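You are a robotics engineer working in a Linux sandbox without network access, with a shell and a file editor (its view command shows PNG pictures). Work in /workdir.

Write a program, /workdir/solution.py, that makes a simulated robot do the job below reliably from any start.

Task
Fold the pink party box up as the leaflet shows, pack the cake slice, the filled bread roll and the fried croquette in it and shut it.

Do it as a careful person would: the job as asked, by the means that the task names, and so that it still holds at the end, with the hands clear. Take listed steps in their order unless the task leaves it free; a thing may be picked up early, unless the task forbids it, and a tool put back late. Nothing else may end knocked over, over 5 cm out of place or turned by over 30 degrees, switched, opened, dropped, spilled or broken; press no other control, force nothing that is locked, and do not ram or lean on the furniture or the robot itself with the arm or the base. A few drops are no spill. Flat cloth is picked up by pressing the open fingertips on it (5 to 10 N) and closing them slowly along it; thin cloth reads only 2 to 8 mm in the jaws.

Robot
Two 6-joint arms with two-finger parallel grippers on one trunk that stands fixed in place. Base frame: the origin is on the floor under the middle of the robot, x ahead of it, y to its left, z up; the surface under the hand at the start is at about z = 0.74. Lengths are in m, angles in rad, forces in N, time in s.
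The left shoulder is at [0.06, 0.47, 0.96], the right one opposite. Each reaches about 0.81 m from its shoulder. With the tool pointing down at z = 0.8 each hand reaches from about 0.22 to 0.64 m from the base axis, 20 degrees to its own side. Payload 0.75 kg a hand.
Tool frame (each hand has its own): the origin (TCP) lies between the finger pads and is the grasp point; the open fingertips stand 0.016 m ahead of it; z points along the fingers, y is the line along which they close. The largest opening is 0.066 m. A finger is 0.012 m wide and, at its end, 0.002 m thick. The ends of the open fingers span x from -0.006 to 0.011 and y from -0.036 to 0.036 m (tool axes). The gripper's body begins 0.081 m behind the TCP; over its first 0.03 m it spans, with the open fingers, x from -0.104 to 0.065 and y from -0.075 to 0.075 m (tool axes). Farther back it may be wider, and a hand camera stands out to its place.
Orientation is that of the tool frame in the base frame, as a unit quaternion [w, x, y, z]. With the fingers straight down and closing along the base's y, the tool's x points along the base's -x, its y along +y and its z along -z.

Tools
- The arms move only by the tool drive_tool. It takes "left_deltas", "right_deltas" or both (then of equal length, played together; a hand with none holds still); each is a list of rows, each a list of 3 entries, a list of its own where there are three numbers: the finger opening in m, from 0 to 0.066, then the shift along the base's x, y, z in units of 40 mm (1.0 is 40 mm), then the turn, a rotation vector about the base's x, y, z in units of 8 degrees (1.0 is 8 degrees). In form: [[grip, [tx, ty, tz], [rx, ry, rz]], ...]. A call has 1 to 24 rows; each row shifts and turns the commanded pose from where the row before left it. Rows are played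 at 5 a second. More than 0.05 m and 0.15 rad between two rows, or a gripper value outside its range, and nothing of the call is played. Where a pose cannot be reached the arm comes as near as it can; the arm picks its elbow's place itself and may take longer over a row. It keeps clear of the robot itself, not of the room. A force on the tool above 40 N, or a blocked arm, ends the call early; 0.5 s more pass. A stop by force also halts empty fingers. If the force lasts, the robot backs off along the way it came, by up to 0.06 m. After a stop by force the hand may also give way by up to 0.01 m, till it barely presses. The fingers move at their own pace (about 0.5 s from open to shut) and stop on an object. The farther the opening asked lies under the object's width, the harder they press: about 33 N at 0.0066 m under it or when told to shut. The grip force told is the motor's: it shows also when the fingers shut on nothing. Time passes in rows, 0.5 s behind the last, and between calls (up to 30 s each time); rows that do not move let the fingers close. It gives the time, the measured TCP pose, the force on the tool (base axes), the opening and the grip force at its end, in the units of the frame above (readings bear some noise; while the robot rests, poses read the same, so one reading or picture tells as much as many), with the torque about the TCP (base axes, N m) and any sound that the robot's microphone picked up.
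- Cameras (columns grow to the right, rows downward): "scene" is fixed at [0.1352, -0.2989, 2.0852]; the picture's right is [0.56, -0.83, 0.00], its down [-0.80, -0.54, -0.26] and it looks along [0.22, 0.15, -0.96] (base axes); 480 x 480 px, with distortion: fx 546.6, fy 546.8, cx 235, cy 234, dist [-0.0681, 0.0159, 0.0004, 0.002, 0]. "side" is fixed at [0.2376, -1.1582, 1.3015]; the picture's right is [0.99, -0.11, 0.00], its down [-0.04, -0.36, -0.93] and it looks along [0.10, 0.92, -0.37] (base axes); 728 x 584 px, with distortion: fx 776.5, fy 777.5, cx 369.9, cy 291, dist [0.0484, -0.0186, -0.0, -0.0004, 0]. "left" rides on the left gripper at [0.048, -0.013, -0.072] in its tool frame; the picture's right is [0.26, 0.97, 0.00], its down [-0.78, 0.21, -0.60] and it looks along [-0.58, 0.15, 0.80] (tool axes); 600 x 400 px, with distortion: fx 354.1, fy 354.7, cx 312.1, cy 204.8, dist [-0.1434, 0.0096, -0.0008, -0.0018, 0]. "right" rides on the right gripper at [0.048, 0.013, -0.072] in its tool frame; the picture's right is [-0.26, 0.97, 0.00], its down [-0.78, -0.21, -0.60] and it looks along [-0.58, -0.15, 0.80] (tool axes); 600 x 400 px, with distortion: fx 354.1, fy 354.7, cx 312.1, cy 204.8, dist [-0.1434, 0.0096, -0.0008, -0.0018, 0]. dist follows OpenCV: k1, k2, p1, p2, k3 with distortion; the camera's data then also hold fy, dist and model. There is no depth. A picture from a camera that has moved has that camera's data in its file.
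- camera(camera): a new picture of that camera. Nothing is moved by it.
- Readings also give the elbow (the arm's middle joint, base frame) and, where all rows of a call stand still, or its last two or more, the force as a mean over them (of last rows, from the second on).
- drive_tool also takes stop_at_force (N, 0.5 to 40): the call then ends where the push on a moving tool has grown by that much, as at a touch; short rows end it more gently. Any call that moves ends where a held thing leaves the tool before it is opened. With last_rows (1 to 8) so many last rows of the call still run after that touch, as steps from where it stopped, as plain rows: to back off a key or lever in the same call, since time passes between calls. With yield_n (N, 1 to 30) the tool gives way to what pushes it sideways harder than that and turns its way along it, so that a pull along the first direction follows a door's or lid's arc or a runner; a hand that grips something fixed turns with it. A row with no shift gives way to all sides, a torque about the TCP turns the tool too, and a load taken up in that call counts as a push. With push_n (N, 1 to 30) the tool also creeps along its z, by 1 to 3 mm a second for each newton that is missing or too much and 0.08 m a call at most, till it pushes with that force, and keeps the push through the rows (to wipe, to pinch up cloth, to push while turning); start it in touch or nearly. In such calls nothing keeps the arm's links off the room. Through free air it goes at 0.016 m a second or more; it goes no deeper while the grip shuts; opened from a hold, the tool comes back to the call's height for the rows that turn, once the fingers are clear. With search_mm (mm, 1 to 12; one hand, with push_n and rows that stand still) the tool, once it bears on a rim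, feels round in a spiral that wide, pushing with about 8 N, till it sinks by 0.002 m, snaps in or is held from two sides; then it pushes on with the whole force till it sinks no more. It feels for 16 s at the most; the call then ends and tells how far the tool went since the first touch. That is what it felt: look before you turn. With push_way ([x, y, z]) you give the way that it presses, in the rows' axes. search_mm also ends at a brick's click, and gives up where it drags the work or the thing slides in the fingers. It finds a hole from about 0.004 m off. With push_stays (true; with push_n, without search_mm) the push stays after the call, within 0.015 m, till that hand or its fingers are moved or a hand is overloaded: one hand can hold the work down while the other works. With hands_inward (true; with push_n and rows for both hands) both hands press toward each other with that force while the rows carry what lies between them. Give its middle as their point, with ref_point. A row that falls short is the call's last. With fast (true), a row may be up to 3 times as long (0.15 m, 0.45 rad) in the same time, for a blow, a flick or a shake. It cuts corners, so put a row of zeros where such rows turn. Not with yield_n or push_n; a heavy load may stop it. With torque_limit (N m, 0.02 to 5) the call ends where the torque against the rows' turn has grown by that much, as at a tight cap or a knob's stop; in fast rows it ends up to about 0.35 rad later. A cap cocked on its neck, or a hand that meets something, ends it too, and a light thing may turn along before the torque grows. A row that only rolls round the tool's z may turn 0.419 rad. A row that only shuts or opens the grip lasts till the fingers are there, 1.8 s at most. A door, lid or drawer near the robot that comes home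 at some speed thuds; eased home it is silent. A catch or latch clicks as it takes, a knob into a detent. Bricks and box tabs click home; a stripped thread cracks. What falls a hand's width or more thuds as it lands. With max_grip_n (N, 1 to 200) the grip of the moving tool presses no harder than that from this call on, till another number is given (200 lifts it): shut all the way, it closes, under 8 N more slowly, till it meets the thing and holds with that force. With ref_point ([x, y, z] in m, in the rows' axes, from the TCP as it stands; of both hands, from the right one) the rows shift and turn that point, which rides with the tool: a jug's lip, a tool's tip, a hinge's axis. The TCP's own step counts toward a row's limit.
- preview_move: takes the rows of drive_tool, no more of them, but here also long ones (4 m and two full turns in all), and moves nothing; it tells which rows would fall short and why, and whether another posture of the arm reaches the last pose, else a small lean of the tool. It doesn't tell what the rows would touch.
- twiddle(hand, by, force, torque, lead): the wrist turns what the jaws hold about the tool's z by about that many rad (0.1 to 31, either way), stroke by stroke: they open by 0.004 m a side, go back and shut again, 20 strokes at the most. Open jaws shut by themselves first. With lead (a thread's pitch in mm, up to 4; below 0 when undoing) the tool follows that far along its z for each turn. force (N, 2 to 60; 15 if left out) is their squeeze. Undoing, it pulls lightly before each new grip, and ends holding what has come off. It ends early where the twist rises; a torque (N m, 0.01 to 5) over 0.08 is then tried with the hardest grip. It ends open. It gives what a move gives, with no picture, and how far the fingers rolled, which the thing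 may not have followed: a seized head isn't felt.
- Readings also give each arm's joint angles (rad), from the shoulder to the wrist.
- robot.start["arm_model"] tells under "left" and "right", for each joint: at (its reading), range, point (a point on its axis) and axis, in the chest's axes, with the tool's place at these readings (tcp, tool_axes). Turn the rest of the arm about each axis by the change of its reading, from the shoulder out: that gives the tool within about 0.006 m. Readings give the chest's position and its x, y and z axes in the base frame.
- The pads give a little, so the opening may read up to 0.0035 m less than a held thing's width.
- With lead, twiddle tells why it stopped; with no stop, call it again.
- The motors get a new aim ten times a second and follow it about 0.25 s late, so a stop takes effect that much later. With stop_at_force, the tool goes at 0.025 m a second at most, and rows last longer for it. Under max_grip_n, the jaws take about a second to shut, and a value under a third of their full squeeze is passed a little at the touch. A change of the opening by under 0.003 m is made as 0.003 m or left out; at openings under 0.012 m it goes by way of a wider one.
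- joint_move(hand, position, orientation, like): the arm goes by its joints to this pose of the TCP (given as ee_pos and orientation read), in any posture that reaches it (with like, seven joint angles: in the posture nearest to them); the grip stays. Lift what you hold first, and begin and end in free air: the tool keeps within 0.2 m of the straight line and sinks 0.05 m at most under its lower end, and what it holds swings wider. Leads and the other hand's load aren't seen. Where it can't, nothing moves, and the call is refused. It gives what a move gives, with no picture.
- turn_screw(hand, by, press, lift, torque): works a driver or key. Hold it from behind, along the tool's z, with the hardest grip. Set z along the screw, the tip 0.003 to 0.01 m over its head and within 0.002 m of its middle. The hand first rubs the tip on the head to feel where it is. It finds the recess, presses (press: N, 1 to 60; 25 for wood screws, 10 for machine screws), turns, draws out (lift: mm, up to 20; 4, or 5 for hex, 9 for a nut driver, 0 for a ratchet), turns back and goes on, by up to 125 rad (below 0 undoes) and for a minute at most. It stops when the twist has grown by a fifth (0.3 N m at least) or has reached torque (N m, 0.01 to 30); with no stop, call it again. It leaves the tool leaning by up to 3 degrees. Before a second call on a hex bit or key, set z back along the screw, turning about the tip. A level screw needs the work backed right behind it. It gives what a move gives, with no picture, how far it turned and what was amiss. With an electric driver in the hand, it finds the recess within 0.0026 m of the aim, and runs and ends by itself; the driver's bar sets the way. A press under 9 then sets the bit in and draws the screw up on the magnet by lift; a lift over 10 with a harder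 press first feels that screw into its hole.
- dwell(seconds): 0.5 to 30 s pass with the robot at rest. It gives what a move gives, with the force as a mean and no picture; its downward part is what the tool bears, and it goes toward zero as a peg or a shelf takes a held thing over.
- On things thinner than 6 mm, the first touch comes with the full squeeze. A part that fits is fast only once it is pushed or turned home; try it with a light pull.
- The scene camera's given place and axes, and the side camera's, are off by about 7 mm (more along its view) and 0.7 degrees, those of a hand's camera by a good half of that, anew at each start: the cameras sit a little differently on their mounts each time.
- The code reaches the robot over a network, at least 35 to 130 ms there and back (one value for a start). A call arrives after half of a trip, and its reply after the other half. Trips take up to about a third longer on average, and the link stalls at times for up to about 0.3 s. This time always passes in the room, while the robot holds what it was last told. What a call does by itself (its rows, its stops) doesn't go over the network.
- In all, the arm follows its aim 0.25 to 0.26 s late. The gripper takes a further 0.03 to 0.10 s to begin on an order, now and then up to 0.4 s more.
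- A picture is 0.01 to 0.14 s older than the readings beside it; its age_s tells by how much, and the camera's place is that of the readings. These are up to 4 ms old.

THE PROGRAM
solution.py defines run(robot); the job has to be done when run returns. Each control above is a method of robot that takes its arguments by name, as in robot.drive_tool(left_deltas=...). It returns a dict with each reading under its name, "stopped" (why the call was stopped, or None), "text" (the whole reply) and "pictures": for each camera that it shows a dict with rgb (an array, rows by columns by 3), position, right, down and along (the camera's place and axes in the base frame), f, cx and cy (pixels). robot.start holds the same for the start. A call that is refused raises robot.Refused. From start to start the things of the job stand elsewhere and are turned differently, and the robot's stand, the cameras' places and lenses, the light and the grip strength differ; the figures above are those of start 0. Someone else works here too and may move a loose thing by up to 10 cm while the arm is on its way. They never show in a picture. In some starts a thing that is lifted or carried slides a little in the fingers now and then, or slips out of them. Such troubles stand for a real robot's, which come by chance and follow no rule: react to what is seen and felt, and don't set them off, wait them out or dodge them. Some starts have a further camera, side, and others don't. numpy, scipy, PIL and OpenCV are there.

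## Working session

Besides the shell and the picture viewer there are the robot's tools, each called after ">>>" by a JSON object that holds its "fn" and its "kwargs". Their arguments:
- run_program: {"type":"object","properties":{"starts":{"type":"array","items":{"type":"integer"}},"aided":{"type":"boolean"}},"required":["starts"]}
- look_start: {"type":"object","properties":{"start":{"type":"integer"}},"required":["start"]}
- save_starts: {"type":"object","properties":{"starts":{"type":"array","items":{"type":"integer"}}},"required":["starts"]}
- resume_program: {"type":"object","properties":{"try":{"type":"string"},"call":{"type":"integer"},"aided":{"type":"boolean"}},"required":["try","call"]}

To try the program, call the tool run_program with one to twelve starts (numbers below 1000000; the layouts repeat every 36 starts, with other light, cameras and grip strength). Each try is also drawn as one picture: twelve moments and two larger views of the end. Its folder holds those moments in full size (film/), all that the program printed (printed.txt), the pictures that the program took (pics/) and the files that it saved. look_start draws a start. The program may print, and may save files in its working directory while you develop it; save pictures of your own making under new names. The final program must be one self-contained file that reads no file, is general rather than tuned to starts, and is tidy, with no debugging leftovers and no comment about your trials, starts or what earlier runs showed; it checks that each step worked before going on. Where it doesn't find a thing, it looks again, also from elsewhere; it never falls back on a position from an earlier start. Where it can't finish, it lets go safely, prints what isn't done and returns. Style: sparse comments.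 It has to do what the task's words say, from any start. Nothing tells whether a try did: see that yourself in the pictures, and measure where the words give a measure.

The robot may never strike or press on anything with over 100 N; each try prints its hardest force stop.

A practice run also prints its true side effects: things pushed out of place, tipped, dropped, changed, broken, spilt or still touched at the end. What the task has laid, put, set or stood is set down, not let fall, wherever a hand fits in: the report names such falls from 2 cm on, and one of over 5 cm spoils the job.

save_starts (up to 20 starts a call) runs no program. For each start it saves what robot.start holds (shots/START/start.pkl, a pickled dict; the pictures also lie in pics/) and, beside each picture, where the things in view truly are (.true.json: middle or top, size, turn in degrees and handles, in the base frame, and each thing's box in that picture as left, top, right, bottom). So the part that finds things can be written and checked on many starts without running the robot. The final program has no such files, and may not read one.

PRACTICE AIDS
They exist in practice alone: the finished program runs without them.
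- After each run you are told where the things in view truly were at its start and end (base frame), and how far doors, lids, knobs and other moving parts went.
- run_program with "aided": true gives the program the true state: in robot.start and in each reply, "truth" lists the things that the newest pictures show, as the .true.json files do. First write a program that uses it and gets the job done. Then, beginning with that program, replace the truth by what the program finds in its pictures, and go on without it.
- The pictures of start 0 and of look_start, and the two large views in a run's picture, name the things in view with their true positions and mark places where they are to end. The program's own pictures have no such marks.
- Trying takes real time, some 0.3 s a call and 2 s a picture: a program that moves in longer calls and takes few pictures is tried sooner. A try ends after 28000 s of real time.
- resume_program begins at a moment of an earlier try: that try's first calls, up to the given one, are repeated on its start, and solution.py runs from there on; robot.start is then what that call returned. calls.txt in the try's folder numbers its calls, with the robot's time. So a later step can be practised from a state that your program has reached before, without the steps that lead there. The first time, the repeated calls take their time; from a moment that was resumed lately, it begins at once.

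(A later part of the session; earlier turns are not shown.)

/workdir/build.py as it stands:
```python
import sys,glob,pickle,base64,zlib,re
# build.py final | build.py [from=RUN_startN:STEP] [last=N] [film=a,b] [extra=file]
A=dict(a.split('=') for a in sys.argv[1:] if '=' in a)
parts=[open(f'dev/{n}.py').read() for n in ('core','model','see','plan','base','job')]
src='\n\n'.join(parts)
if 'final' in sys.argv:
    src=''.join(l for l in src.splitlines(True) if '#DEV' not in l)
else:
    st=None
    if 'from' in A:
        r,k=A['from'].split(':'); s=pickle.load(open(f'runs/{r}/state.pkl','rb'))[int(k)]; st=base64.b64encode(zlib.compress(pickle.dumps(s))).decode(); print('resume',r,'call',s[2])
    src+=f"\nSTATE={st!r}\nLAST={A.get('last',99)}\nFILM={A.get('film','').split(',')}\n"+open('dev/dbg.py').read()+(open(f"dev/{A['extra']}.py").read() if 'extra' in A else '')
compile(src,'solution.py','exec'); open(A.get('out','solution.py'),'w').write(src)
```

>>> {"fn": "resume_program", "kwargs": {"try": "116_start154", "call": 465, "aided": true}}

```text
start 154: the program ran to its end; ended at 1202 s after 56 calls; force stops 0; side effects: cajita cake was dropped, not set down; cake slice was let fall 7 cm into its place; picture: runs/127_start154/film.png
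truly, at the start (base frame, m): pink party box middle [0.509, 0.27, 0.741], turned -27.0 degrees; cake slice middle [0.323, -0.122, 0.754], turned -94.0 degrees; pink party box inside top [0.51, 0.272, 0.743], turned -27.0 degrees; filled bread roll middle [0.503, -0.162, 0.754], turned -5.0 degrees; fried croquette middle [0.549, -0.072, 0.75], turned 54.0 degrees; pink party box left back ear middle [0.452, 0.403, 0.741], turned to 0.0 degrees (shut 90.0, open 0.0); pink party box left side middle [0.41, 0.32, 0.741], turned to -0.0 degrees (shut 90.0, open 0.0); pink party box back wall middle [0.552, 0.356, 0.741], turned to -0.0 degrees (shut 90.0, open 0.0); pink party box left lid wing middle [0.506, 0.484, 0.741], turned to 0.0 degrees (shut 90.0, open 0.0); pink party box left front ear middle [0.369, 0.237, 0.741], turned to -0.0 degrees (shut 90.0, open 0.0); pink party box lid middle [0.592, 0.437, 0.741], turned to -0.0 degrees (shut 90.0, open 0.0); pink party box front wall middle [0.466, 0.185, 0.741], turned to -0.0 degrees (shut 90.0, open 0.0); pink party box right back ear middle [0.649, 0.304, 0.741], turned to 0.0 degrees (shut 90.0, open 0.0); pink party box right side middle [0.608, 0.221, 0.741], turned to -0.0 degrees (shut 90.0, open 0.0); pink party box wall top middle [0.452, 0.156, 0.741], turned to -0.0 degrees (shut 90.0, open 0.0); pink party box right lid wing middle [0.682, 0.396, 0.741], turned to 0.0 degrees (shut 90.0, open 0.0)
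truly, at the end (base frame, m): pink party box middle [0.385, 0.009, 0.741], turned -2.0 degrees; cake slice middle [0.408, 0.002, 0.757], turned 178.0 degrees; filled bread roll middle [0.339, 0.01, 0.757], turned -9.0 degrees; fried croquette middle [0.391, 0.049, 0.753], turned -179.0 degrees; pink party box wall top middle [0.383, -0.055, 0.8], turned to 89.1 degrees (shut 90.0, open 0.0); pink party box left front ear middle [0.331, -0.053, 0.77], turned to 89.6 degrees (shut 90.0, open 0.0); pink party box front wall middle [0.383, -0.058, 0.771], turned to 89.5 degrees (shut 90.0, open 0.0); pink party box inner wall middle [0.383, -0.051, 0.771], turned to 90.2 degrees (shut 90.0, open 0.0); pink party box lid flap middle [0.383, -0.047, 0.768], turned to 84.8 degrees (shut 90.0, open 0.0); pink party box left side middle [0.304, 0.011, 0.771], turned to 90.8 degrees (shut 90.0, open 0.0); pink party box left lid wing middle [0.308, 0.016, 0.775], turned to 90.7 degrees (shut 90.0, open 0.0); pink party box lid middle [0.385, 0.016, 0.796], turned to 95.0 degrees (shut 90.0, open 0.0); pink party box left back ear middle [0.335, 0.073, 0.77], turned to 89.9 degrees (shut 90.0, open 0.0); pink party box back wall middle [0.387, 0.076, 0.771], turned to 88.0 degrees (shut 90.0, open 0.0); pink party box right lid wing middle [0.458, 0.012, 0.775], turned to 100.3 degrees (shut 90.0, open 0.0); pink party box right back ear middle [0.438, 0.071, 0.77], turned to 89.5 degrees (shut 90.0, open 0.0)
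truly, parts that move: pink party box left back ear turns from 90 (shut) to 0 (open) degrees: 0 at the start, 0 to 94.8 on the way, 89.9 at the end; pink party box left side turns from 90 (shut) to 0 (open) degrees: -0 at the start, -0 to 90.8 on the way, 90.8 at the end; pink party box back wall turns from 90 (shut) to 0 (open) degrees: -0 at the start, -0 to 90.6 on the way, 88 at the end; pink party box left lid wing turns from 90 (shut) to 0 (open) degrees: 0 at the start, 0 to 90.7 on the way, 90.7 at the end; pink party box left front ear turns from 90 (shut) to 0 (open) degrees: -0 at the start, -0 to 90.1 on the way, 89.6 at the end; pink party box lid turns from 90 (shut) to 0 (open) degrees: -0 at the start, -0.3 to 95.1 on the way, 95 at the end; pink party box front wall turns from 90 (shut) to 0 (open) degrees: -0 at the start, -0 to 90.5 on the way, 89.5 at the end; pink party box right back ear turns from 90 (shut) to 0 (open) degrees: 0 at the start, 0 to 94.2 on the way, 89.5 at the end
16 while testing: dropped cake sli [413   3 757] t0
16 trying again: test drop
17 DONE at call 521 cpu 8
```

```bash
cd /workdir && cat runs/127_start154/printed.txt; cat dev/dbg.py; tail -60 runs/127_start154/calls.txt | cut -c1-150
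```

```text
16 while testing: dropped cake sli [413   3 757] t0
16 trying again: test drop
17 DONE at call 521 cpu 8
import pickle, base64, sys, zlib, time, traceback
np.set_printoptions(precision=1,suppress=True,linewidth=200)
NAMES={'front':'front wall','top':'wall top','inner':'inner wall','back':'back wall','lid':'lid','flap':'lid flap'}
for s_,n_ in((-1,'left'),(1,'right')):
    NAMES.update({('side',s_):n_+' side',('wing',s_):n_+' lid wing',('ear',s_,1):n_+' back ear',('ear',s_,-1):n_+' front ear'})
SHORT={k:''.join(w[0] for w in v.split()) if v!='lid' else 'lid' for k,v in NAMES.items()}
class Spy:
    def __init__(s,robot): s.robot=robot; s.n=0; s.T={}; s.cur={}; s.Refused=robot.Refused; s.last=None; s.side=False
    def note(s,r):
        s.n+=1; s.cur={t['name'].replace('pink party box ','').replace('pink party ',''):t for t in r.get('truth',[])}; s.T.update(s.cur); s.last=r; return r
    def camera(s,**k): return s.note(s.robot.camera(**k))
    def drive_tool(s,**k):
        try: r=s.note(s.robot.drive_tool(**k))
        except s.Refused: s.n+=1; raise
        extra=[l for l in r['text'].split('\n') if l and not l.startswith(('time','left_','right_','chest','left joints','right joints'))]
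        extra=[l for l in extra if not l.startswith('stops so far')]
        if extra: print(f'#{s.n} !!',*extra)
        return r
class Dev(Job):
    shown={}; saved=[]
    def truth(s):
        T=s.robot.cur; o=''
        for k,n in NAMES.items():
            if n in T and abs(s.shown.get(n,0)-T[n]['now'])>=2: s.shown[n]=T[n]['now']; o+=f" {SHORT[k]}={T[n]['now']:.0f}"
        if 'box' in T:
            b=T['box']; t=f" box={b['centre'][0]*1000:.0f},{b['centre'][1]*1000:.0f},{b['yaw']:.0f}"+(f" t{b['tilt']}" if b['tilt'] else '')+(f" z{b['centre'][2]*1000-741:.0f}" if b['centre'][2]>0.7435 else '')
            if t!=s.shown.get('box'): o+=t; s.shown['box']=t
        return o
    def go(s,ways,**k):
        f=sys._getframe(1); name=f.f_code.co_name
        goal={a:next((w[0] for w in way[::-1] if w[0] is not None),a.aim()[0]) for a,way in ways.items()}
        super().go(ways,**k)
        if name!='travel':
            print(f"  #{s.robot.n} {name}",*[f"{a.name[0]}:e={np.round(a.tip-goal[a]).astype(int)} F={np.round(s.robot.last[a.name+'_wrist_force']).astype(int)} g={a.width:.0f}" for a in ways],'|'+s.truth())
            if name in FILM and s.robot.side: s.robot.camera(camera='side')
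    moves=[]
    def drive(s,rows,**k):
        super().drive(rows,**k); f=sys._getframe(1); L=f.f_locals
        if L['part'][-1]==len(L['rows'][L['a']])-1:
            for a in rows: s.moves.append(dict(n=s.robot.n,arm=a.name,by=sys._getframe(3).f_code.co_name,free=L['free'],hold=L['hold'],aim=a.aim_q.copy(),q=a.q.copy(),slack=a.slack.copy(),F=a.friction.copy(),push=a.push.copy(),bias=a.bias.copy(),last=np.array([r[1] for r in rows[a][-3:]])*40,J=a.kin.forward(a.q)[2]))
    def picture(s,arm=None):
        p=super().picture(arm); p.n=s.robot.n; return p
    def explain(s,pictures,shift):
        before=copy.deepcopy((s.estimate,s.outcomes)); r=super().explain(pictures,shift); T=s.robot.T; b=s.box
        s.saved.append(dict(before=before,shift=shift,pics=[(p.n,p.name,getattr(p,'q',None)) for p in pictures],T=copy.deepcopy(T),white=s.white,by=sys._getframe(1).f_code.co_name))
        o=f"#{s.robot.n} {sys._getframe(1).f_code.co_name} "+' '.join(f'{a}/{d}' for _,a,d,_ in s.fits)+f" at {b.c[0]:.0f},{b.c[1]:.0f},{b.yaw:.0f}"
        if 'box' in T: o+=f" err {np.r_[b.c[:2]-np.array(T['box']['centre'][:2])*1000,wrap(b.yaw-T['box']['yaw'])]}"
        for k,v in s.angles.items():
            t=T.get(NAMES[k],{}).get('now')
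            if k not in LEAVES and (any(k in x for x in before[1]) or t is not None and abs(t-v)>8): o+=f" {SHORT[k]}~{v:.0f}"+(f"({t:.0f})" if t is not None else '')
        print(o,'|'+s.truth()); return r
    def inspect(s,*a):
        Estimate.scores.clear(); super().inspect(*a); T=s.robot.T
        if Estimate.scores: print('  leaves',*[f"{SHORT[k]}={v[0]}({T.get(NAMES[k],{}).get('now',999):.0f})"+(f'?{v[1]}/{v[2]}' if v[1]<0.7 or v[1]-v[2]<0.2 else '') for k,v in Estimate.scores.items()])
    def calibrate(s):
        super().calibrate(); E=s.estimate
        print('cal',*[f'{n} mount {E.x[E.CAMERA[n]][:3]}+-{np.sqrt(E.P.diagonal()[E.CAMERA[n]][:3])} dq {E.x[E.OFFSET[n]]/D}' for n in E.OFFSET])
    def food(s,f):
        t=[v for n,v in s.robot.T.items() if f.kind in n]
        return f"{f.kind[:4]} {f.centre[:2].round()}"+(f" err {f.centre[:2]-np.array(t[0]['centre'][:2])*1000} {(np.arctan2(f.axis[1],f.axis[0])/D-t[0]['yaw']+90)%180-90:.0f} t{t[0]['tilt']}" if t else '')
    def find_foods(s):
        super().find_foods(); print('table',s.table.near,s.table.right,'foods',*map(s.food,s.foods.values()))
    def carry(s,kind,*a):
        super().carry(kind,*a); print('carried',s.food(s.foods[kind]),'in box axes',((s.foods[kind].centre-s.box.c)@s.box.R)[:2])
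    def spot(s,arm,kind,near):
        old=s.foods[kind]; super().spot(arm,kind,near)
        if sys._getframe(1).f_code.co_name=='carry' and arm.tip[2]<TABLE+55: print('close',s.food(s.foods[kind]),'shift',(s.foods[kind].centre-old.centre)[:2],'z',arm.R[:2,2].round(1))
    def note(s,what,pose,margin,hands):
        if what=='drag' and sys._getframe(2).f_code.co_name=='<genexpr>': return
        if what=='carry': print('grasp',s.food(s.foods[pose.kind]))
        print(what,np.round(np.r_[pose.c[:2],pose.yaw]) if isinstance(pose,Pose) else pose and pose.centre[:2].round(),f'm={margin:.0f}',
              *[f"{o.arm.name[0]}:{o.margin:.0f}({o.why}) c={o.cost:.0f} z={o.R[:2,2].round(1)} b={-o.R[:2,0].round(1)} {getattr(o,'spot',o.line)}" for o in hands if o])
def run(robot):
    spy=Spy(robot); first=0; real=sys.stdout; sys.stdout=open('log.txt','w')
    if STATE:
        d,first,spy.n,spy.T,spy.side=pickle.loads(zlib.decompress(base64.b64decode(STATE))); job=Dev.__new__(Dev); thaw(job,d); job.robot=spy
    else:
        job=Dev(spy,robot.start); spy.side='side' in robot.start['pictures']
    steps=job.steps(); states={}
    try:
        for i in range(first,min(len(steps),LAST)):
            states[i]=(freeze(job),i,spy.n,copy.deepcopy(spy.T),spy.side); print(f'=== step {i} {steps[i][0]} from call {spy.n} cpu {time.process_time():.0f}')
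            if not job.see_through(*steps[i][1:]): print('NOT DONE',steps[i][0]); break
        else:
            states[i+1]=(freeze(job),i+1,spy.n,copy.deepcopy(spy.T),spy.side); print('DONE at call',spy.n)
    except SystemExit: pass
    except Exception: traceback.print_exc(file=sys.stdout); print('CRASH')
    pickle.dump(states,open('state.pkl','wb')); pickle.dump(job.moves,open('moves.pkl','wb')); sys.stdout.close(); sys.stdout=real; step=''; L=open('log.txt').read().split('\n'); out=[]
    for l in L:
        if l.startswith('==='): step=l.split()[2]
        elif l.startswith(('trying','while','NOT','DONE')): out.append(step+' '+l[:70])
        elif l=='CRASH': out+=L[L.index(l)-4:L.index(l)]
    print('\n'.join(out[:4]+out[4:][-4:]),'cpu',round(time.process_time()))
    for r in job.saved: r['before']=(r['before'][0].x,r['before'][0].P,r['before'][1])
    pickle.dump((job.saved,{k:robot.start[k] for k in robot.start if k not in('pictures',)}),open('looks.pkl','wb'))
def freeze(j):
    def d(o): return {k:v for k,v in o.__dict__.items() if k not in('kin','debug')}
    return copy.deepcopy(dict(job={k:v for k,v in j.__dict__.items() if k in('clicks','white','outcomes','locked')},arms=[(d(a),d(a.kin)) for a in j.arms],est=d(j.estimate),table=j.table and d(j.table),foods={k:d(f) for k,f in j.foods.items()}))
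def thaw(j,s):
    def mk(c,d): o=c.__new__(c); o.__dict__.update(d); return o
    j.__dict__.update(s['job']); j.arms=j.left,j.right=[mk(Arm,dict({'holding':False},**a,kin=mk(Kinematics,k))) for a,k in s['arms']]
    j.estimate=mk(Estimate,s['est']); j.table=s['table'] and mk(Table,s['table']); j.attempt=0; j.taken=None; j.locked=getattr(j,'locked',False)
    if hasattr(j.table,'leaflet'): f=j.table.leaflet[j.table.leaflet[:,0].argmin()]; j.table.faces=np.array([f[:2]]*3); j.table.bounds=np.full(3,24-f[2])
    j.seen={k:(mk(Food,f),j.box) for k,f in s['foods'].items()}
462 1079.9 s drive_tool
463 1081.5 s drive_tool
464 1083.9 s drive_tool
465 1084.0 s camera
466 1090.2 s drive_tool
467 1090.3 s camera
468 1092.4 s drive_tool
469 1092.5 s camera
470 1094.0 s drive_tool
471 1095.1 s drive_tool
472 1099.2 s drive_tool
473 1104.3 s drive_tool
474 1106.5 s drive_tool
475 1110.7 s drive_tool
476 1110.9 s camera
477 1112.5 s drive_tool
478 1117.4 s drive_tool
479 1117.5 s camera
480 1117.7 s camera
481 1117.8 s camera
482 1123.0 s drive_tool
483 1123.1 s camera
484 1129.5 s drive_tool
485 1134.6 s drive_tool
486 1134.7 s camera
487 1136.6 s drive_tool
488 1136.8 s camera
489 1138.5 s drive_tool
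490 1139.5 s drive_tool
491 1143.3 s drive_tool
492 1145.6 s drive_tool
493 1145.8 s camera
494 1147.0 s drive_tool
495 1149.7 s drive_tool
496 1151.5 s drive_tool
497 1153.9 s drive_tool
498 1154.0 s camera
499 1159.0 s drive_tool
500 1163.8 s drive_tool
501 1164.0 s camera
502 1165.6 s drive_tool
503 1167.0 s drive_tool
504 1167.9 s drive_tool
505 1168.0 s camera
506 1173.6 s drive_tool
507 1177.5 s drive_tool
508 1179.4 s drive_tool
509 1181.0 s drive_tool
510 1183.1 s drive_tool
511 1184.3 s drive_tool
512 1185.4 s drive_tool
513 1186.4 s drive_tool
514 1187.3 s drive_tool
515 1188.2 s drive_tool
516 1192.2 s drive_tool
517 1195.5 s drive_tool
518 1200.9 s drive_tool
519 1201.1 s camera
520 1201.3 s camera
521 1201.4 s camera
```

```bash
cd /workdir && cat runs/127_start154/log.txt | cut -c1-200; ls runs/127_start154/pics | tail -20
```

```text
=== step 16 pack the cake slice from call 465 cpu 0
plan [384.  13.  -2.] m=24 l:24(j7) c=0 z=[-0.  -0.6] b=[ 1. -0.] 0 r:25(j7) c=0 z=[0.  0.8] b=[ 1. -0.] 0
grasp cake [ 319. -277.] err [2.3 1.9] 0 t0
carry [414.   6.] m=4 r:4(things) c=2 z=[0.2 0. ] b=[1. 0.] 0
  #468 carry r:e=[ 0 -1  0] F=[-4 -3  2] g=66 | fw=90 wt=89 iw=90 bw=29 lf=67 ls=91 llw=91 lbe=95 lfe=90 rlw=101 box=384,10,-2
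close cake [ 321. -277.] err [3.5 1.6] 1 t0 shift [ 1.2 -0.3] z [ 0.2 -0. ]
  #470 carry r:e=[ 0 -1 -1] F=[-3 -3  3] g=66 | rs=90
  #471 carry r:e=[ 0  0 -1] F=[-3 -2  3] g=66 |
  #472 shut r:e=[ 3  0 -1] F=[-1 -2  1] g=36 |
while testing: dropped cake sli [413   3 757] t0
trying again: test drop
  #477 open r:e=[1 2 1] F=[5 6 0] g=22 | rbe=94
#481 inspect 824/8 at 384,11,-1 err [0.1 1.3 0.5] |
table 234.0 -460.0 foods cake [414.   5.] err [1.4 1.9] 1 t0 brea [340.  12.] err [1.5 1.3] 9 t0 croq [389.  48.] err [-0.4  1.5] -1 t0
plan [384.  11.  -1.] m=24 l:24(j7) c=0 z=[-0.  -0.6] b=[ 1. -0.] 0 r:25(j7) c=0 z=[0.  0.8] b=[ 1. -0.] 0
grasp cake [412.   5.] err [-0.5  2.2] 0 t0
carry [414.   5.] m=1 r:1(things) c=2 z=[ 0.2 -0. ] b=[-1.  0.] 0
  #487 carry r:e=[3 1 2] F=[1 1 2] g=66 |
close cake [413.   5.] err [-0.1  2. ] 0 t0 shift [ 0.4 -0.2] z [0.2 0. ]
  #489 carry r:e=[2 0 0] F=[-7 -9  2] g=53 |
  #490 carry r:e=[3 1 4] F=[-6 -7  4] g=53 |
  #491 shut r:e=[4 1 1] F=[0 1 2] g=34 |
  #492 carry r:e=[ 1 -1 -1] F=[ 0  0 -4] g=34 |
#493 confirm 202/1 at 384,12,-2 err [0.1 2.  0.4] |
  #494 carry r:e=[ 2 -2  0] F=[-2 -4  1] g=34 |
  #495 carry r:e=[-4  2 -1] F=[ 0 -1  1] g=34 |
  #496 open r:e=[-4  0 -3] F=[-4 -4  1] g=49 |
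  #497 carry r:e=[-1  0 -1] F=[ -8 -11   0] g=66 |
carried cake [407.   5.] err [-0.4  2.3] 0 t0 in box axes [22.7 -6.2]
=== step 17 shut the lid from call 498 cpu 6
plan [384.  12.  -2.] m=24 l:24(j7) c=0 z=[-0.  -0.6] b=[ 1. -0.] 0 r:25(j7) c=0 z=[0.  0.8] b=[ 1. -0.] 0
#501 confirm 117/1 at 383,12,-2 err [-0.8  2.   0.5] |
  #502 approach r:e=[1 2 3] F=[-5 -1  3] g=0 |
  #503 press r:e=[1 1 0] F=[-6 -3  6] g=0 |
  #504 press r:e=[0 0 0] F=[-5 -5 13] g=0 |
#505 confirm 65/2 at 382,12,-2 err [-1.6  1.8  0.1] |
  #507 shut_lid l:e=[4 5 0] F=[-5  7  3] g=65 | bw=91 lid=52
  #508 shut_lid r:e=[2 1 1] F=[ 5  3 -5] g=0 | box=384,6,-2
  #509 shut_lid l:e=[3 0 4] F=[-4  5  4] g=66 r:e=[-5  0 -3] F=[-5 -5  0] g=0 | box=384,4,-2
  #510 shut_lid r:e=[-1  0 -2] F=[-5 -7  2] g=0 | bw=86 lid=64 lf=102 box=384,7,-2
  #511 lower l:e=[3 0 4] F=[-3  5  5] g=66 r:e=[-3  0 -2] F=[ 1 -1  2] g=0 | lid=70 lf=106
  #512 lower l:e=[3 1 3] F=[-3  4  6] g=66 r:e=[-2 -1 -3] F=[ 1 -1  2] g=0 | lid=80 lf=100 lbe=91 rbe=90 box=384,8,-1
  #513 shut_lid r:e=[-1  1 -1] F=[ 6  4 -2] g=0 | lf=95 box=384,9,-2
  #514 lower l:e=[3 0 1] F=[-2  1  5] g=66 | lid=88 lf=91 box=384,8,-2
  #515 lower l:e=[2 1 0] F=[-1  0  4] g=66 | bw=88 lid=95 lf=85
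  #516 shut_lid r:e=[-6 -1 -7] F=[-1 -2  7] g=0 | box=385,8,-2
  #517 shut_lid l:e=[2 2 3] F=[ 1 -2 -4] g=66 r:e=[-4  0 -1] F=[ 0  0 -4] g=0 | box=385,9,-2
#521 inspect 807/4 845/58 579/182 583/177 375/305 at 385,10,-2 err [0.1 1.2 0.4] bw~88(88) lid~89(95) |
  leaves lf=69(85)?0.77/0.58
DONE at call 521
538_scene.json
538_scene.png
541_right.json
541_right.png
543_right.json
543_right.png
548_left.json
548_left.png
553_right.json
553_right.png
556_right.json
556_right.png
560_right.json
560_right.png
575_scene.json
575_scene.png
576_left.json
576_left.png
577_right.json
577_right.png
```

```bash
cd /workdir && python3 build.py final && grep -c DEV solution.py; awk 'length>128' solution.py | wc -l; wc -l solution.py; grep -n "truth\|open(\|pickle\|print(" solution.py; python3 -m pyflakes solution.py 2>&1 | head; sed -n 1,380p solution.py
```

```text
0
0
1706 solution.py
256:    def open(self, arm, grip):
264:                self.open(arm, min(arm.width + 22, OPEN))
1260:        self.open(arm, grip1)
1473:        self.open(arm, 30)
1608:        self.open(arm, 30)
1683:                print('trying again:', trouble)
1706:        print('not done:', ', '.join(name for name, _, _ in steps))
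python3.13: No module named pyflakes
"""Folds the party box, packs the three foods and shuts it.

The box is tracked as a model of hinged panels that is fitted to the pictures. Each step is planned on that model,
done with one hand holding and one working, and looked at before the next one begins.
"""
import copy
from contextlib import suppress
from functools import partial
from itertools import product

import cv2
import numpy as np
from scipy.spatial import ConvexHull
from scipy.spatial.transform import Rotation as Rot

D = np.pi / 180
X, _, Z = np.eye(3)
TABLE = 740.0            # all lengths are in mm
TIP = np.array([2.7, 0, 16.3])      # the point between the fingertips, in the tool frame
OPEN = 66.0


class Trouble(Exception):
    """A step went wrong in a way that another try may mend."""


def unit(v):
    v = np.asarray(v, float)
    return v / np.linalg.norm(v)


def rot(axis, deg):
    x, y, z = unit(axis)
    k = np.array([[0, -z, y], [z, 0, -x], [-y, x, 0]])
    return np.eye(3) + np.sin(deg * D) * k + (1 - np.cos(deg * D)) * k @ k


def rotvec(R):
    return Rot.from_matrix(R).as_rotvec()


def turn(v):
    return Rot.from_rotvec(v).as_matrix()


def frame(z, y):
    z = unit(z)
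    y = unit(y - z * (y @ z))
    return np.column_stack([np.cross(y, z), y, z])


def sin(deg):
    return np.sin(deg * D)


def cos(deg):
    return np.cos(deg * D)


def wrap(deg):
    return (deg + 180) % 360 - 180


JOINTS = [0, 1, 3, 4, 5, 6]


class Kinematics:
    """Six joints to the point between the fingertips, and back."""

    def __init__(self, model, chest):
        self.at = np.array(model['at'])[JOINTS]
        self.range = np.array(model['range'])[JOINTS]
        self.points = (np.array(model['point'])[JOINTS] + chest) * 1000
        self.axes = np.array([unit(a) for a in np.array(model['axis'])[JOINTS]])
        u, _, v = np.linalg.svd(np.array(model['tool_axes']).T)
        self.R = u @ v
        self.tip = (np.array(model['tcp']) + chest) * 1000 + self.R @ TIP
        self.shoulder, elbow, wrist = self.points[[1, 2, 4]]
        self.upper, self.fore = np.linalg.norm(elbow - self.shoulder), np.linalg.norm(wrist - elbow)
        self.hand = self.R.T @ (self.tip - wrist)
        self.angles = self.arm_angles(wrist)

    def forward(self, q):
        R, t, A, P = np.eye(3), np.zeros(3), [], []
        for axis, point, Ri in zip(self.axes, self.points, turn(self.axes * (q - self.at)[:, None])):
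            A.append(R @ axis)
            P.append(R @ point + t)
            t, R = t + R @ (point - Ri @ point), R @ Ri
        p = R @ self.tip + t
        return p, R @ self.R, np.vstack([np.cross(A, p - np.array(P)).T, np.transpose(A)])

    def reach(self, p, R):
        return np.linalg.norm(p - R @ self.hand - self.shoulder)

    def arm_angles(self, wrist):
        d = wrist - self.shoulder
        a, b, c = self.upper, self.fore, min(np.linalg.norm(d), self.upper + self.fore - 1)
        rise = np.arctan2(d[2], np.hypot(d[0], d[1])) + np.arccos((a * a + c * c - b * b) / (2 * a * c))
        bend = np.arccos((a * a + b * b - c * c) / (2 * a * b))
        return np.array([np.arctan2(d[1], d[0]) * self.axes[0, 2], -rise, -bend])

    def inverse(self, p, R, near=None):
        q = self.at.copy()
        q[:3] += self.arm_angles(p - R @ self.hand) - self.angles
        q[3:] = 0
        _, R0, J = self.forward(q)
        roll, pitch, last = J[3:, 3:].T
        B = frame(roll, pitch)
        a, b, c = Rot.from_matrix(B.T @ R @ R0.T @ B).as_euler('ZYZ')
        options = [np.array([a, b, c]), np.array([a + np.pi, -b, c + np.pi])]
        goal = np.zeros(3) if near is None else near[3:]
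        options = [goal + (o * [1, 1, np.sign(roll @ last)] - goal + np.pi) % (2 * np.pi) - np.pi for o in options]
        q[3:] = options[0] if near is None else min(options, key=lambda o: np.abs(o - goal).sum())
        for _ in range(2):
            p1, R1, J = self.forward(q)
            J[:3] /= 1000
            step = J.T @ np.linalg.solve(J @ J.T + 1e-5 * np.eye(6), np.r_[(p - p1) / 1000, rotvec(R @ R1.T)])
            q += np.clip(step, -0.02, 0.02)
        return q


class Arm:
    """Turns wanted fingertip poses and forces into rows, allowing for the joints' sag and friction."""
    FRICTION = np.array([[1.8, 2, 8.3, 2.5, 2, 5], [0.006, 0.021, 0, 0, 0, 0]]) * 1e-3      # at no reach, and per mm
    SAG = np.array([0, 63, 0, 0, 40, 0]) * 1e-6
    STIFFNESS = np.array([97, 230, 300, 50, 160, 20]) * 1e3
    TRIM = np.array([0.85, 0.6, 0.55, 0.8, 0.6, 0.75])

    def __init__(self, start, name):
        self.name = name
        self.kin = Kinematics(start['arm_model'][name], np.array(start['chest position']))
        self.side = np.sign(self.kin.shoulder[1])
        self.offset, self.limits = np.zeros(6), self.kin.range.T       # offset: true joint angles less the read ones
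        self.bias, self.slack, self.friction = np.zeros((3, 6))
        self.read(start)
        self.grip, self.holding = min(OPEN, self.width), False
        self.resync(True)

    def read(self, reply):
        w, x, y, z = reply[self.name + '_orientation']
        R = Rot.from_quat([x, y, z, w]).as_matrix()
        tip = np.array(reply[self.name + '_ee_pos']) * 1000 + R @ TIP
        self.q = self.kin.inverse(tip, R, np.array(reply[self.name + '_joint angles'])[JOINTS]) + self.offset
        self.tip, self.R, _ = self.kin.forward(self.q)
        self.width = reply[self.name + '_grip_width'] * 1000

    def commanded(self, q, J):
        return self.kin.forward(q + self.SAG * J[2] - self.bias - self.offset + self.friction * self.slack)[:2]

    def resync(self, free):
        """Tell the commanded pose from the measured one, which is exact only at rest in free air."""
        self.aim_q, self.loaded_q, self.push, self.synced = self.q.copy(), self.q.copy(), np.zeros(3), free
        self.command = self.commanded(self.q, self.kin.forward(self.q)[2])

    def correct(self, offset):
        change, self.offset = offset - self.offset, offset.copy()
        self.limits = self.kin.range.T + [np.maximum(offset, 0), np.minimum(offset, 0)]
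        self.q, self.aim_q, self.loaded_q = self.q + change, self.aim_q + change, self.loaded_q + change
        self.tip, self.R, _ = self.kin.forward(self.q)

    def learn(self, most=22):
        """At rest in free air, the error that is left trims later moves."""
        if not self.synced:
            self.bias = np.zeros(6)
            self.resync(True)
        elif np.linalg.norm(self.tip - self.aim()[0]) > most:
            self.synced = False
            raise Trouble(f'the {self.name} hand is held up')
        change = np.clip(self.bias + (self.q - self.aim_q) * self.TRIM, -2.5 * D, 2.5 * D) - self.bias
        self.bias, self.aim_q, self.loaded_q = self.bias + change, self.aim_q + change, self.loaded_q + change

    def aim(self):
        return self.kin.forward(self.aim_q)[:2]

    def above(self, p, R, height):
        """The point over p at that height or more, drawn in as far as the arm's reach asks."""
        p = np.r_[p[:2], max(p[2], TABLE + height)]
        return p + unit((self.kin.shoulder - p) * [1, 1, 0]) * max(self.kin.reach(p, R) - 594, 0) * 1.1

    def upright(self, p, R, rest, near):
        """The joints at the rest pose, with the hand stood up from this pose without a spin."""
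        q, tilt = self.kin.inverse(p, R, near), np.cross(R[:, 2], -Z)
        for t in (0.25, 0.5, 0.75, 1):
            q = self.kin.inverse(p + (rest - p) * t, turn(tilt / np.sinc(np.arccos(min(-R[2, 2], 1)) / np.pi) * t) @ R, q)
        return np.clip(q, self.limits[0] + 0.3, self.limits[1] - 0.3)

    def row(self, p, R, grip, push):
        q = np.clip(self.kin.inverse(p, R, self.aim_q), self.limits[0] + 0.03, self.limits[1] - 0.03)
        J = self.kin.forward(q)[2]
        loaded = q + push @ J[:3] / self.STIFFNESS
        self.slack = np.clip(self.slack + (loaded - self.loaded_q) / 0.002, -1, 1)
        self.aim_q, self.loaded_q, self.grip, self.push = q, loaded, grip, push
        self.friction = [1, abs(J[2, 1])] @ self.FRICTION
        (p0, R0), (p1, R1) = self.command, self.commanded(loaded, J)
        shift, spin = p1 - p0 - (R1 - R0) @ TIP, rotvec(R1 @ R0.T)
        k = max(1, np.linalg.norm(shift) / 49.5, np.linalg.norm(spin) / 0.149)
        shift, R1 = np.round(shift / k, 1), turn(spin / k) @ R0      # the robot keeps its aim in tenths of a mm
        self.command = p0 + shift + (R1 - R0) @ TIP, R1
        return [float(np.clip(grip, 0, OPEN)) / 1000, list(shift / 40), list(spin / k / (8 * D))]


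def at(p=None, R=None, grip=None, push=(0, 0, 0), step=None):
    """A waypoint; what is None stays as it was. step is the longest shift of a row on the way there."""
    return p, R, grip, np.array(push, float), step


class Motion:
    def __init__(self, robot, start):
        self.robot, self.clicks = robot, 0
        self.arms = self.left, self.right = Arm(start, 'left'), Arm(start, 'right')

    def go(self, ways, step=30, hold=0, free=False, **options):
        """Play waypoints, {arm: [...]}, in step, then rest for hold rows. free: the move ends without touching."""
        now = {a: (*a.aim(), a.grip, a.push) for a in ways}
        rows = {a: [] for a in ways}
        for i in range(max(map(len, ways.values()))):
            goal, n = dict(now), 1
            for a, way in ways.items():
                if i < len(way):
                    p, R, _, push = now[a]
                    *goal[a], longest = [old if new is None else new for new, old in zip(way[i], (*now[a], step))]
                    p1, R1, _, push1 = goal[a]
                    n = max(n, np.linalg.norm(p1 - p) / longest, np.linalg.norm(rotvec(R1 @ R.T)) / (7.5 * D),
                            np.linalg.norm(push1 - push) / 5)
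            n = int(np.ceil(n - 1e-3))
            for a in ways:
                (p, R, grip, push), (p1, R1, grip1, push1) = now[a], goal[a]
                spin = rotvec(R1 @ R.T)
                rows[a] += [a.row(p + (p1 - p) * t, turn(spin * t) @ R, grip + (grip1 - grip) * t, push + (push1 - push) * t)
                            for t in np.arange(1, n + 1) / n]
            now = goal
        for a in ways:
            rows[a] += [[rows[a][-1][0], [0, 0, 0], [0, 0, 0]]] * hold
        for part in np.array_split(np.arange(len(rows[a])), -(-len(rows[a]) // 24)):
            self.drive({a: rows[a][part[0]:part[-1] + 1] for a in ways}, **options)
        for a in ways if free else ():
            a.learn()

    def drive(self, rows, **options):
        try:
            reply = self.robot.drive_tool(**{a.name + '_deltas': rows[a] for a in rows}, **options)
            for a in self.arms:
                a.read(reply)
        except self.robot.Refused as refusal:
            reply = {'stopped': None, 'text': f'out of reach: {refusal}'}
        self.clicks += reply['text'].count('click')
        if reply['stopped'] or 'out of reach' in reply['text']:
            for a in self.arms if reply['stopped'] else rows:
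                a.resync(False)
            raise Trouble(reply['stopped'] or 'a pose is out of reach')

    def shut(self, arm, force):
        arm.holding = True
        self.go({arm: [at(grip=0)]}, hold=7, max_grip_n=force)

    def open(self, arm, grip):
        self.go({arm: [at(grip=grip)]}, hold=3, max_grip_n=200)
        arm.holding = False

    def let_go(self):
        """Open the hands that hold something, and draw both back along their fingers."""
        for arm in self.arms:
            if arm.holding or 2 < arm.width < 22:
                self.open(arm, min(arm.width + 22, OPEN))
        back = {arm: arm.tip - arm.R[:, 2] * min(TABLE + 90 - arm.tip[2], 70) for arm in self.arms if arm.tip[2] < TABLE + 85}
        if back:
            self.go({arm: [at(arm.tip, arm.R), at(arm.above(p, arm.R, 0))] for arm, p in back.items()}, step=20)

    def travel(self, goals, height):
        """Free move, {arm: (p, R, grip)}: up to that height, by way of the arm's upright rest pose, and down to p."""
        ways, spins = {}, {}
        for a, (p, R, grip) in goals.items():
            rest = np.array([370, 225 * a.side, TABLE + max(height, 120)])
            p0, R0 = a.aim()
            spins[a] = a.upright(p0, R0, rest, a.aim_q), a.upright(p, R, rest, None)
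            ways[a] = ([at(a.above(p0, R0, height), step=25), at(rest, a.kin.forward(spins[a][0])[1])],
                       [at(a.above(p, R, height), R, grip), at(p, step=25)])
        n = 1 + int(max(abs(q1 - q0).max() for q0, q1 in spins.values()) / 1.5)
        for a, (q0, q1) in spins.items():
            ways[a] = ways[a][0] + [at(R=a.kin.forward(q)[1]) for q in np.linspace(q0, q1, n + 1)[1:]] + ways[a][1]
        self.go(ways, step=40, free=True)


def mirrored(half):
    return half + [(-x, y) for x, y in half[::-1]]


def blank_panels():
    """name: (parent, a point of the crease, the way away from it, outline), in the flat blank's axes."""
    panels = {
        'base': (None, None, None, mirrored([(81.5, -66.6), (81.5, 66.7)])),
        'front': ('base', (0, -66.6), (0, -1), mirrored([(80.5, -124.5), (80.5, -66.6)])),
        'top': ('front', (0, -124.5), (0, -1), mirrored([(79.5, -131.5), (79.5, -124.5)])),
        'inner': ('top', (0, -131.5), (0, -1),
                  mirrored([(28, -188), (29, -190.5), (63, -190.5), (64, -188), (78, -188), (79, -131.5)])),
        'back': ('base', (0, 66.7), (0, 1), mirrored([(80.5, 66.7), (80.5, 124.6)])),
        'lid': ('back', (0, 124.6), (0, 1), mirrored([(77.2, 124.6), (77.2, 247.1)])),
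        'flap': ('lid', (0, 247.1), (0, 1), mirrored([(72, 247.1), (59, 296.7)]))}
    for s in (-1, 1):
        def side(points, e=1):
            return [(s * x, e * y) for x, y in points]
        panels['side', s] = ('base', (s * 81.5, 0), (s, 0), side([(81.5, -63.2), (139.7, -63.2), (139.7, 63.2), (81.5, 63.2)]))
        panels['wing', s] = ('lid', (s * 77.2, 0), (s, 0),
                             side([(77.2, 128), (96, 138), (111, 151), (122, 166), (127, 183), (127, 219), (77.2, 240)]))
        for e in (-1, 1):
            panels['ear', s, e] = (('side', s), (0, e * 63.2), (0, e),
                                   side([(83.5, 63.2), (139.7, 63.2), (139.7, 104), (129, 122.2), (83.5, 122.2)], e))
    return panels


PANELS = blank_panels()
LEAVES = [name for name in PANELS if name == 'flap' or name[0] in ('side', 'ear', 'wing')]
MIDDLE = np.array([0, 54, 0])


def panel_frames(angles):
    """Each panel's turn and shift from the flat blank, at these fold angles."""
    frames = {}
    for name, (parent, point, out, _) in PANELS.items():
        if parent is None:
            frames[name] = np.eye(3), np.zeros(3)
            continue
        R0, t0 = frames[parent]
        R, c = rot((out[1], -out[0], 0), angles.get(name, 0)), np.r_[point, 1.5]
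        frames[name] = R0 @ R, t0 + R0 @ (c - R @ c)
    return frames


class Pose:
    """Where the blank lies; called with a point in the blank's axes, it gives that point in the base frame."""

    def __init__(self, x, y, yaw):
        self.c, self.yaw, self.R = np.array([x, y, TABLE]), yaw, rot(Z, yaw)
        self.x, self.y = self.R[:, 0], self.R[:, 1]

    def __call__(self, x, y, z=0):
        return self.c + self.R @ np.array([x, y, z], float)

    def carried(self, other, p):
        """Where a point that goes with the blank in this pose lies in the other."""
        return other.c + (p - self.c) @ self.R @ other.R.T

    def near(self, other, shift, turned):
        return np.linalg.norm(other.c - self.c) < shift and abs(wrap(other.yaw - self.yaw)) < turned

    def towards(self, other, share):
        return centred(self(*MIDDLE) * (1 - share) + other(*MIDDLE) * share, self.yaw + wrap(other.yaw - self.yaw) * share)


def centred(middle, yaw):
    return Pose(*(middle - rot(Z, yaw) @ MIDDLE)[:2], yaw)


def panel_points(box, angles, names):
    clouds = [np.zeros((0, 3))]
    for name, (R, t) in panel_frames(angles).items():
        if name in names:
            outline = np.array(PANELS[name][3])
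            edge = np.vstack([np.linspace(a, b, int(np.linalg.norm(b - a) / 8) + 2)
                              for a, b in zip(outline, np.roll(outline, 1, 0))])
            points = np.vstack([edge, (edge[::2] + outline.mean(0)) / 2])
            clouds.append((np.c_[points, np.full(len(points), 1.5)] @ R.T + t) @ box.R.T + box.c)
    return np.vstack(clouds)


def on_panel(box, name, angles, x, y, z=0):
    """A point of the flat blank, on the outside of the card unless z is given, at these fold angles."""
    R, t = panel_frames(angles)[name]
    return box(*(R @ (x, y, z) + t))


CREASES = list(PANELS)[1:]


def outline_samples(spacing=6):
    """Points along every panel's outline: its number, the point, and the way out of the panel there."""
    rows = []
    for number, (_, _, _, outline) in enumerate(PANELS.values()):
        corners = np.array(outline, float)
        sense = np.sign(cv2.contourArea(corners.astype(np.float32), True))
```

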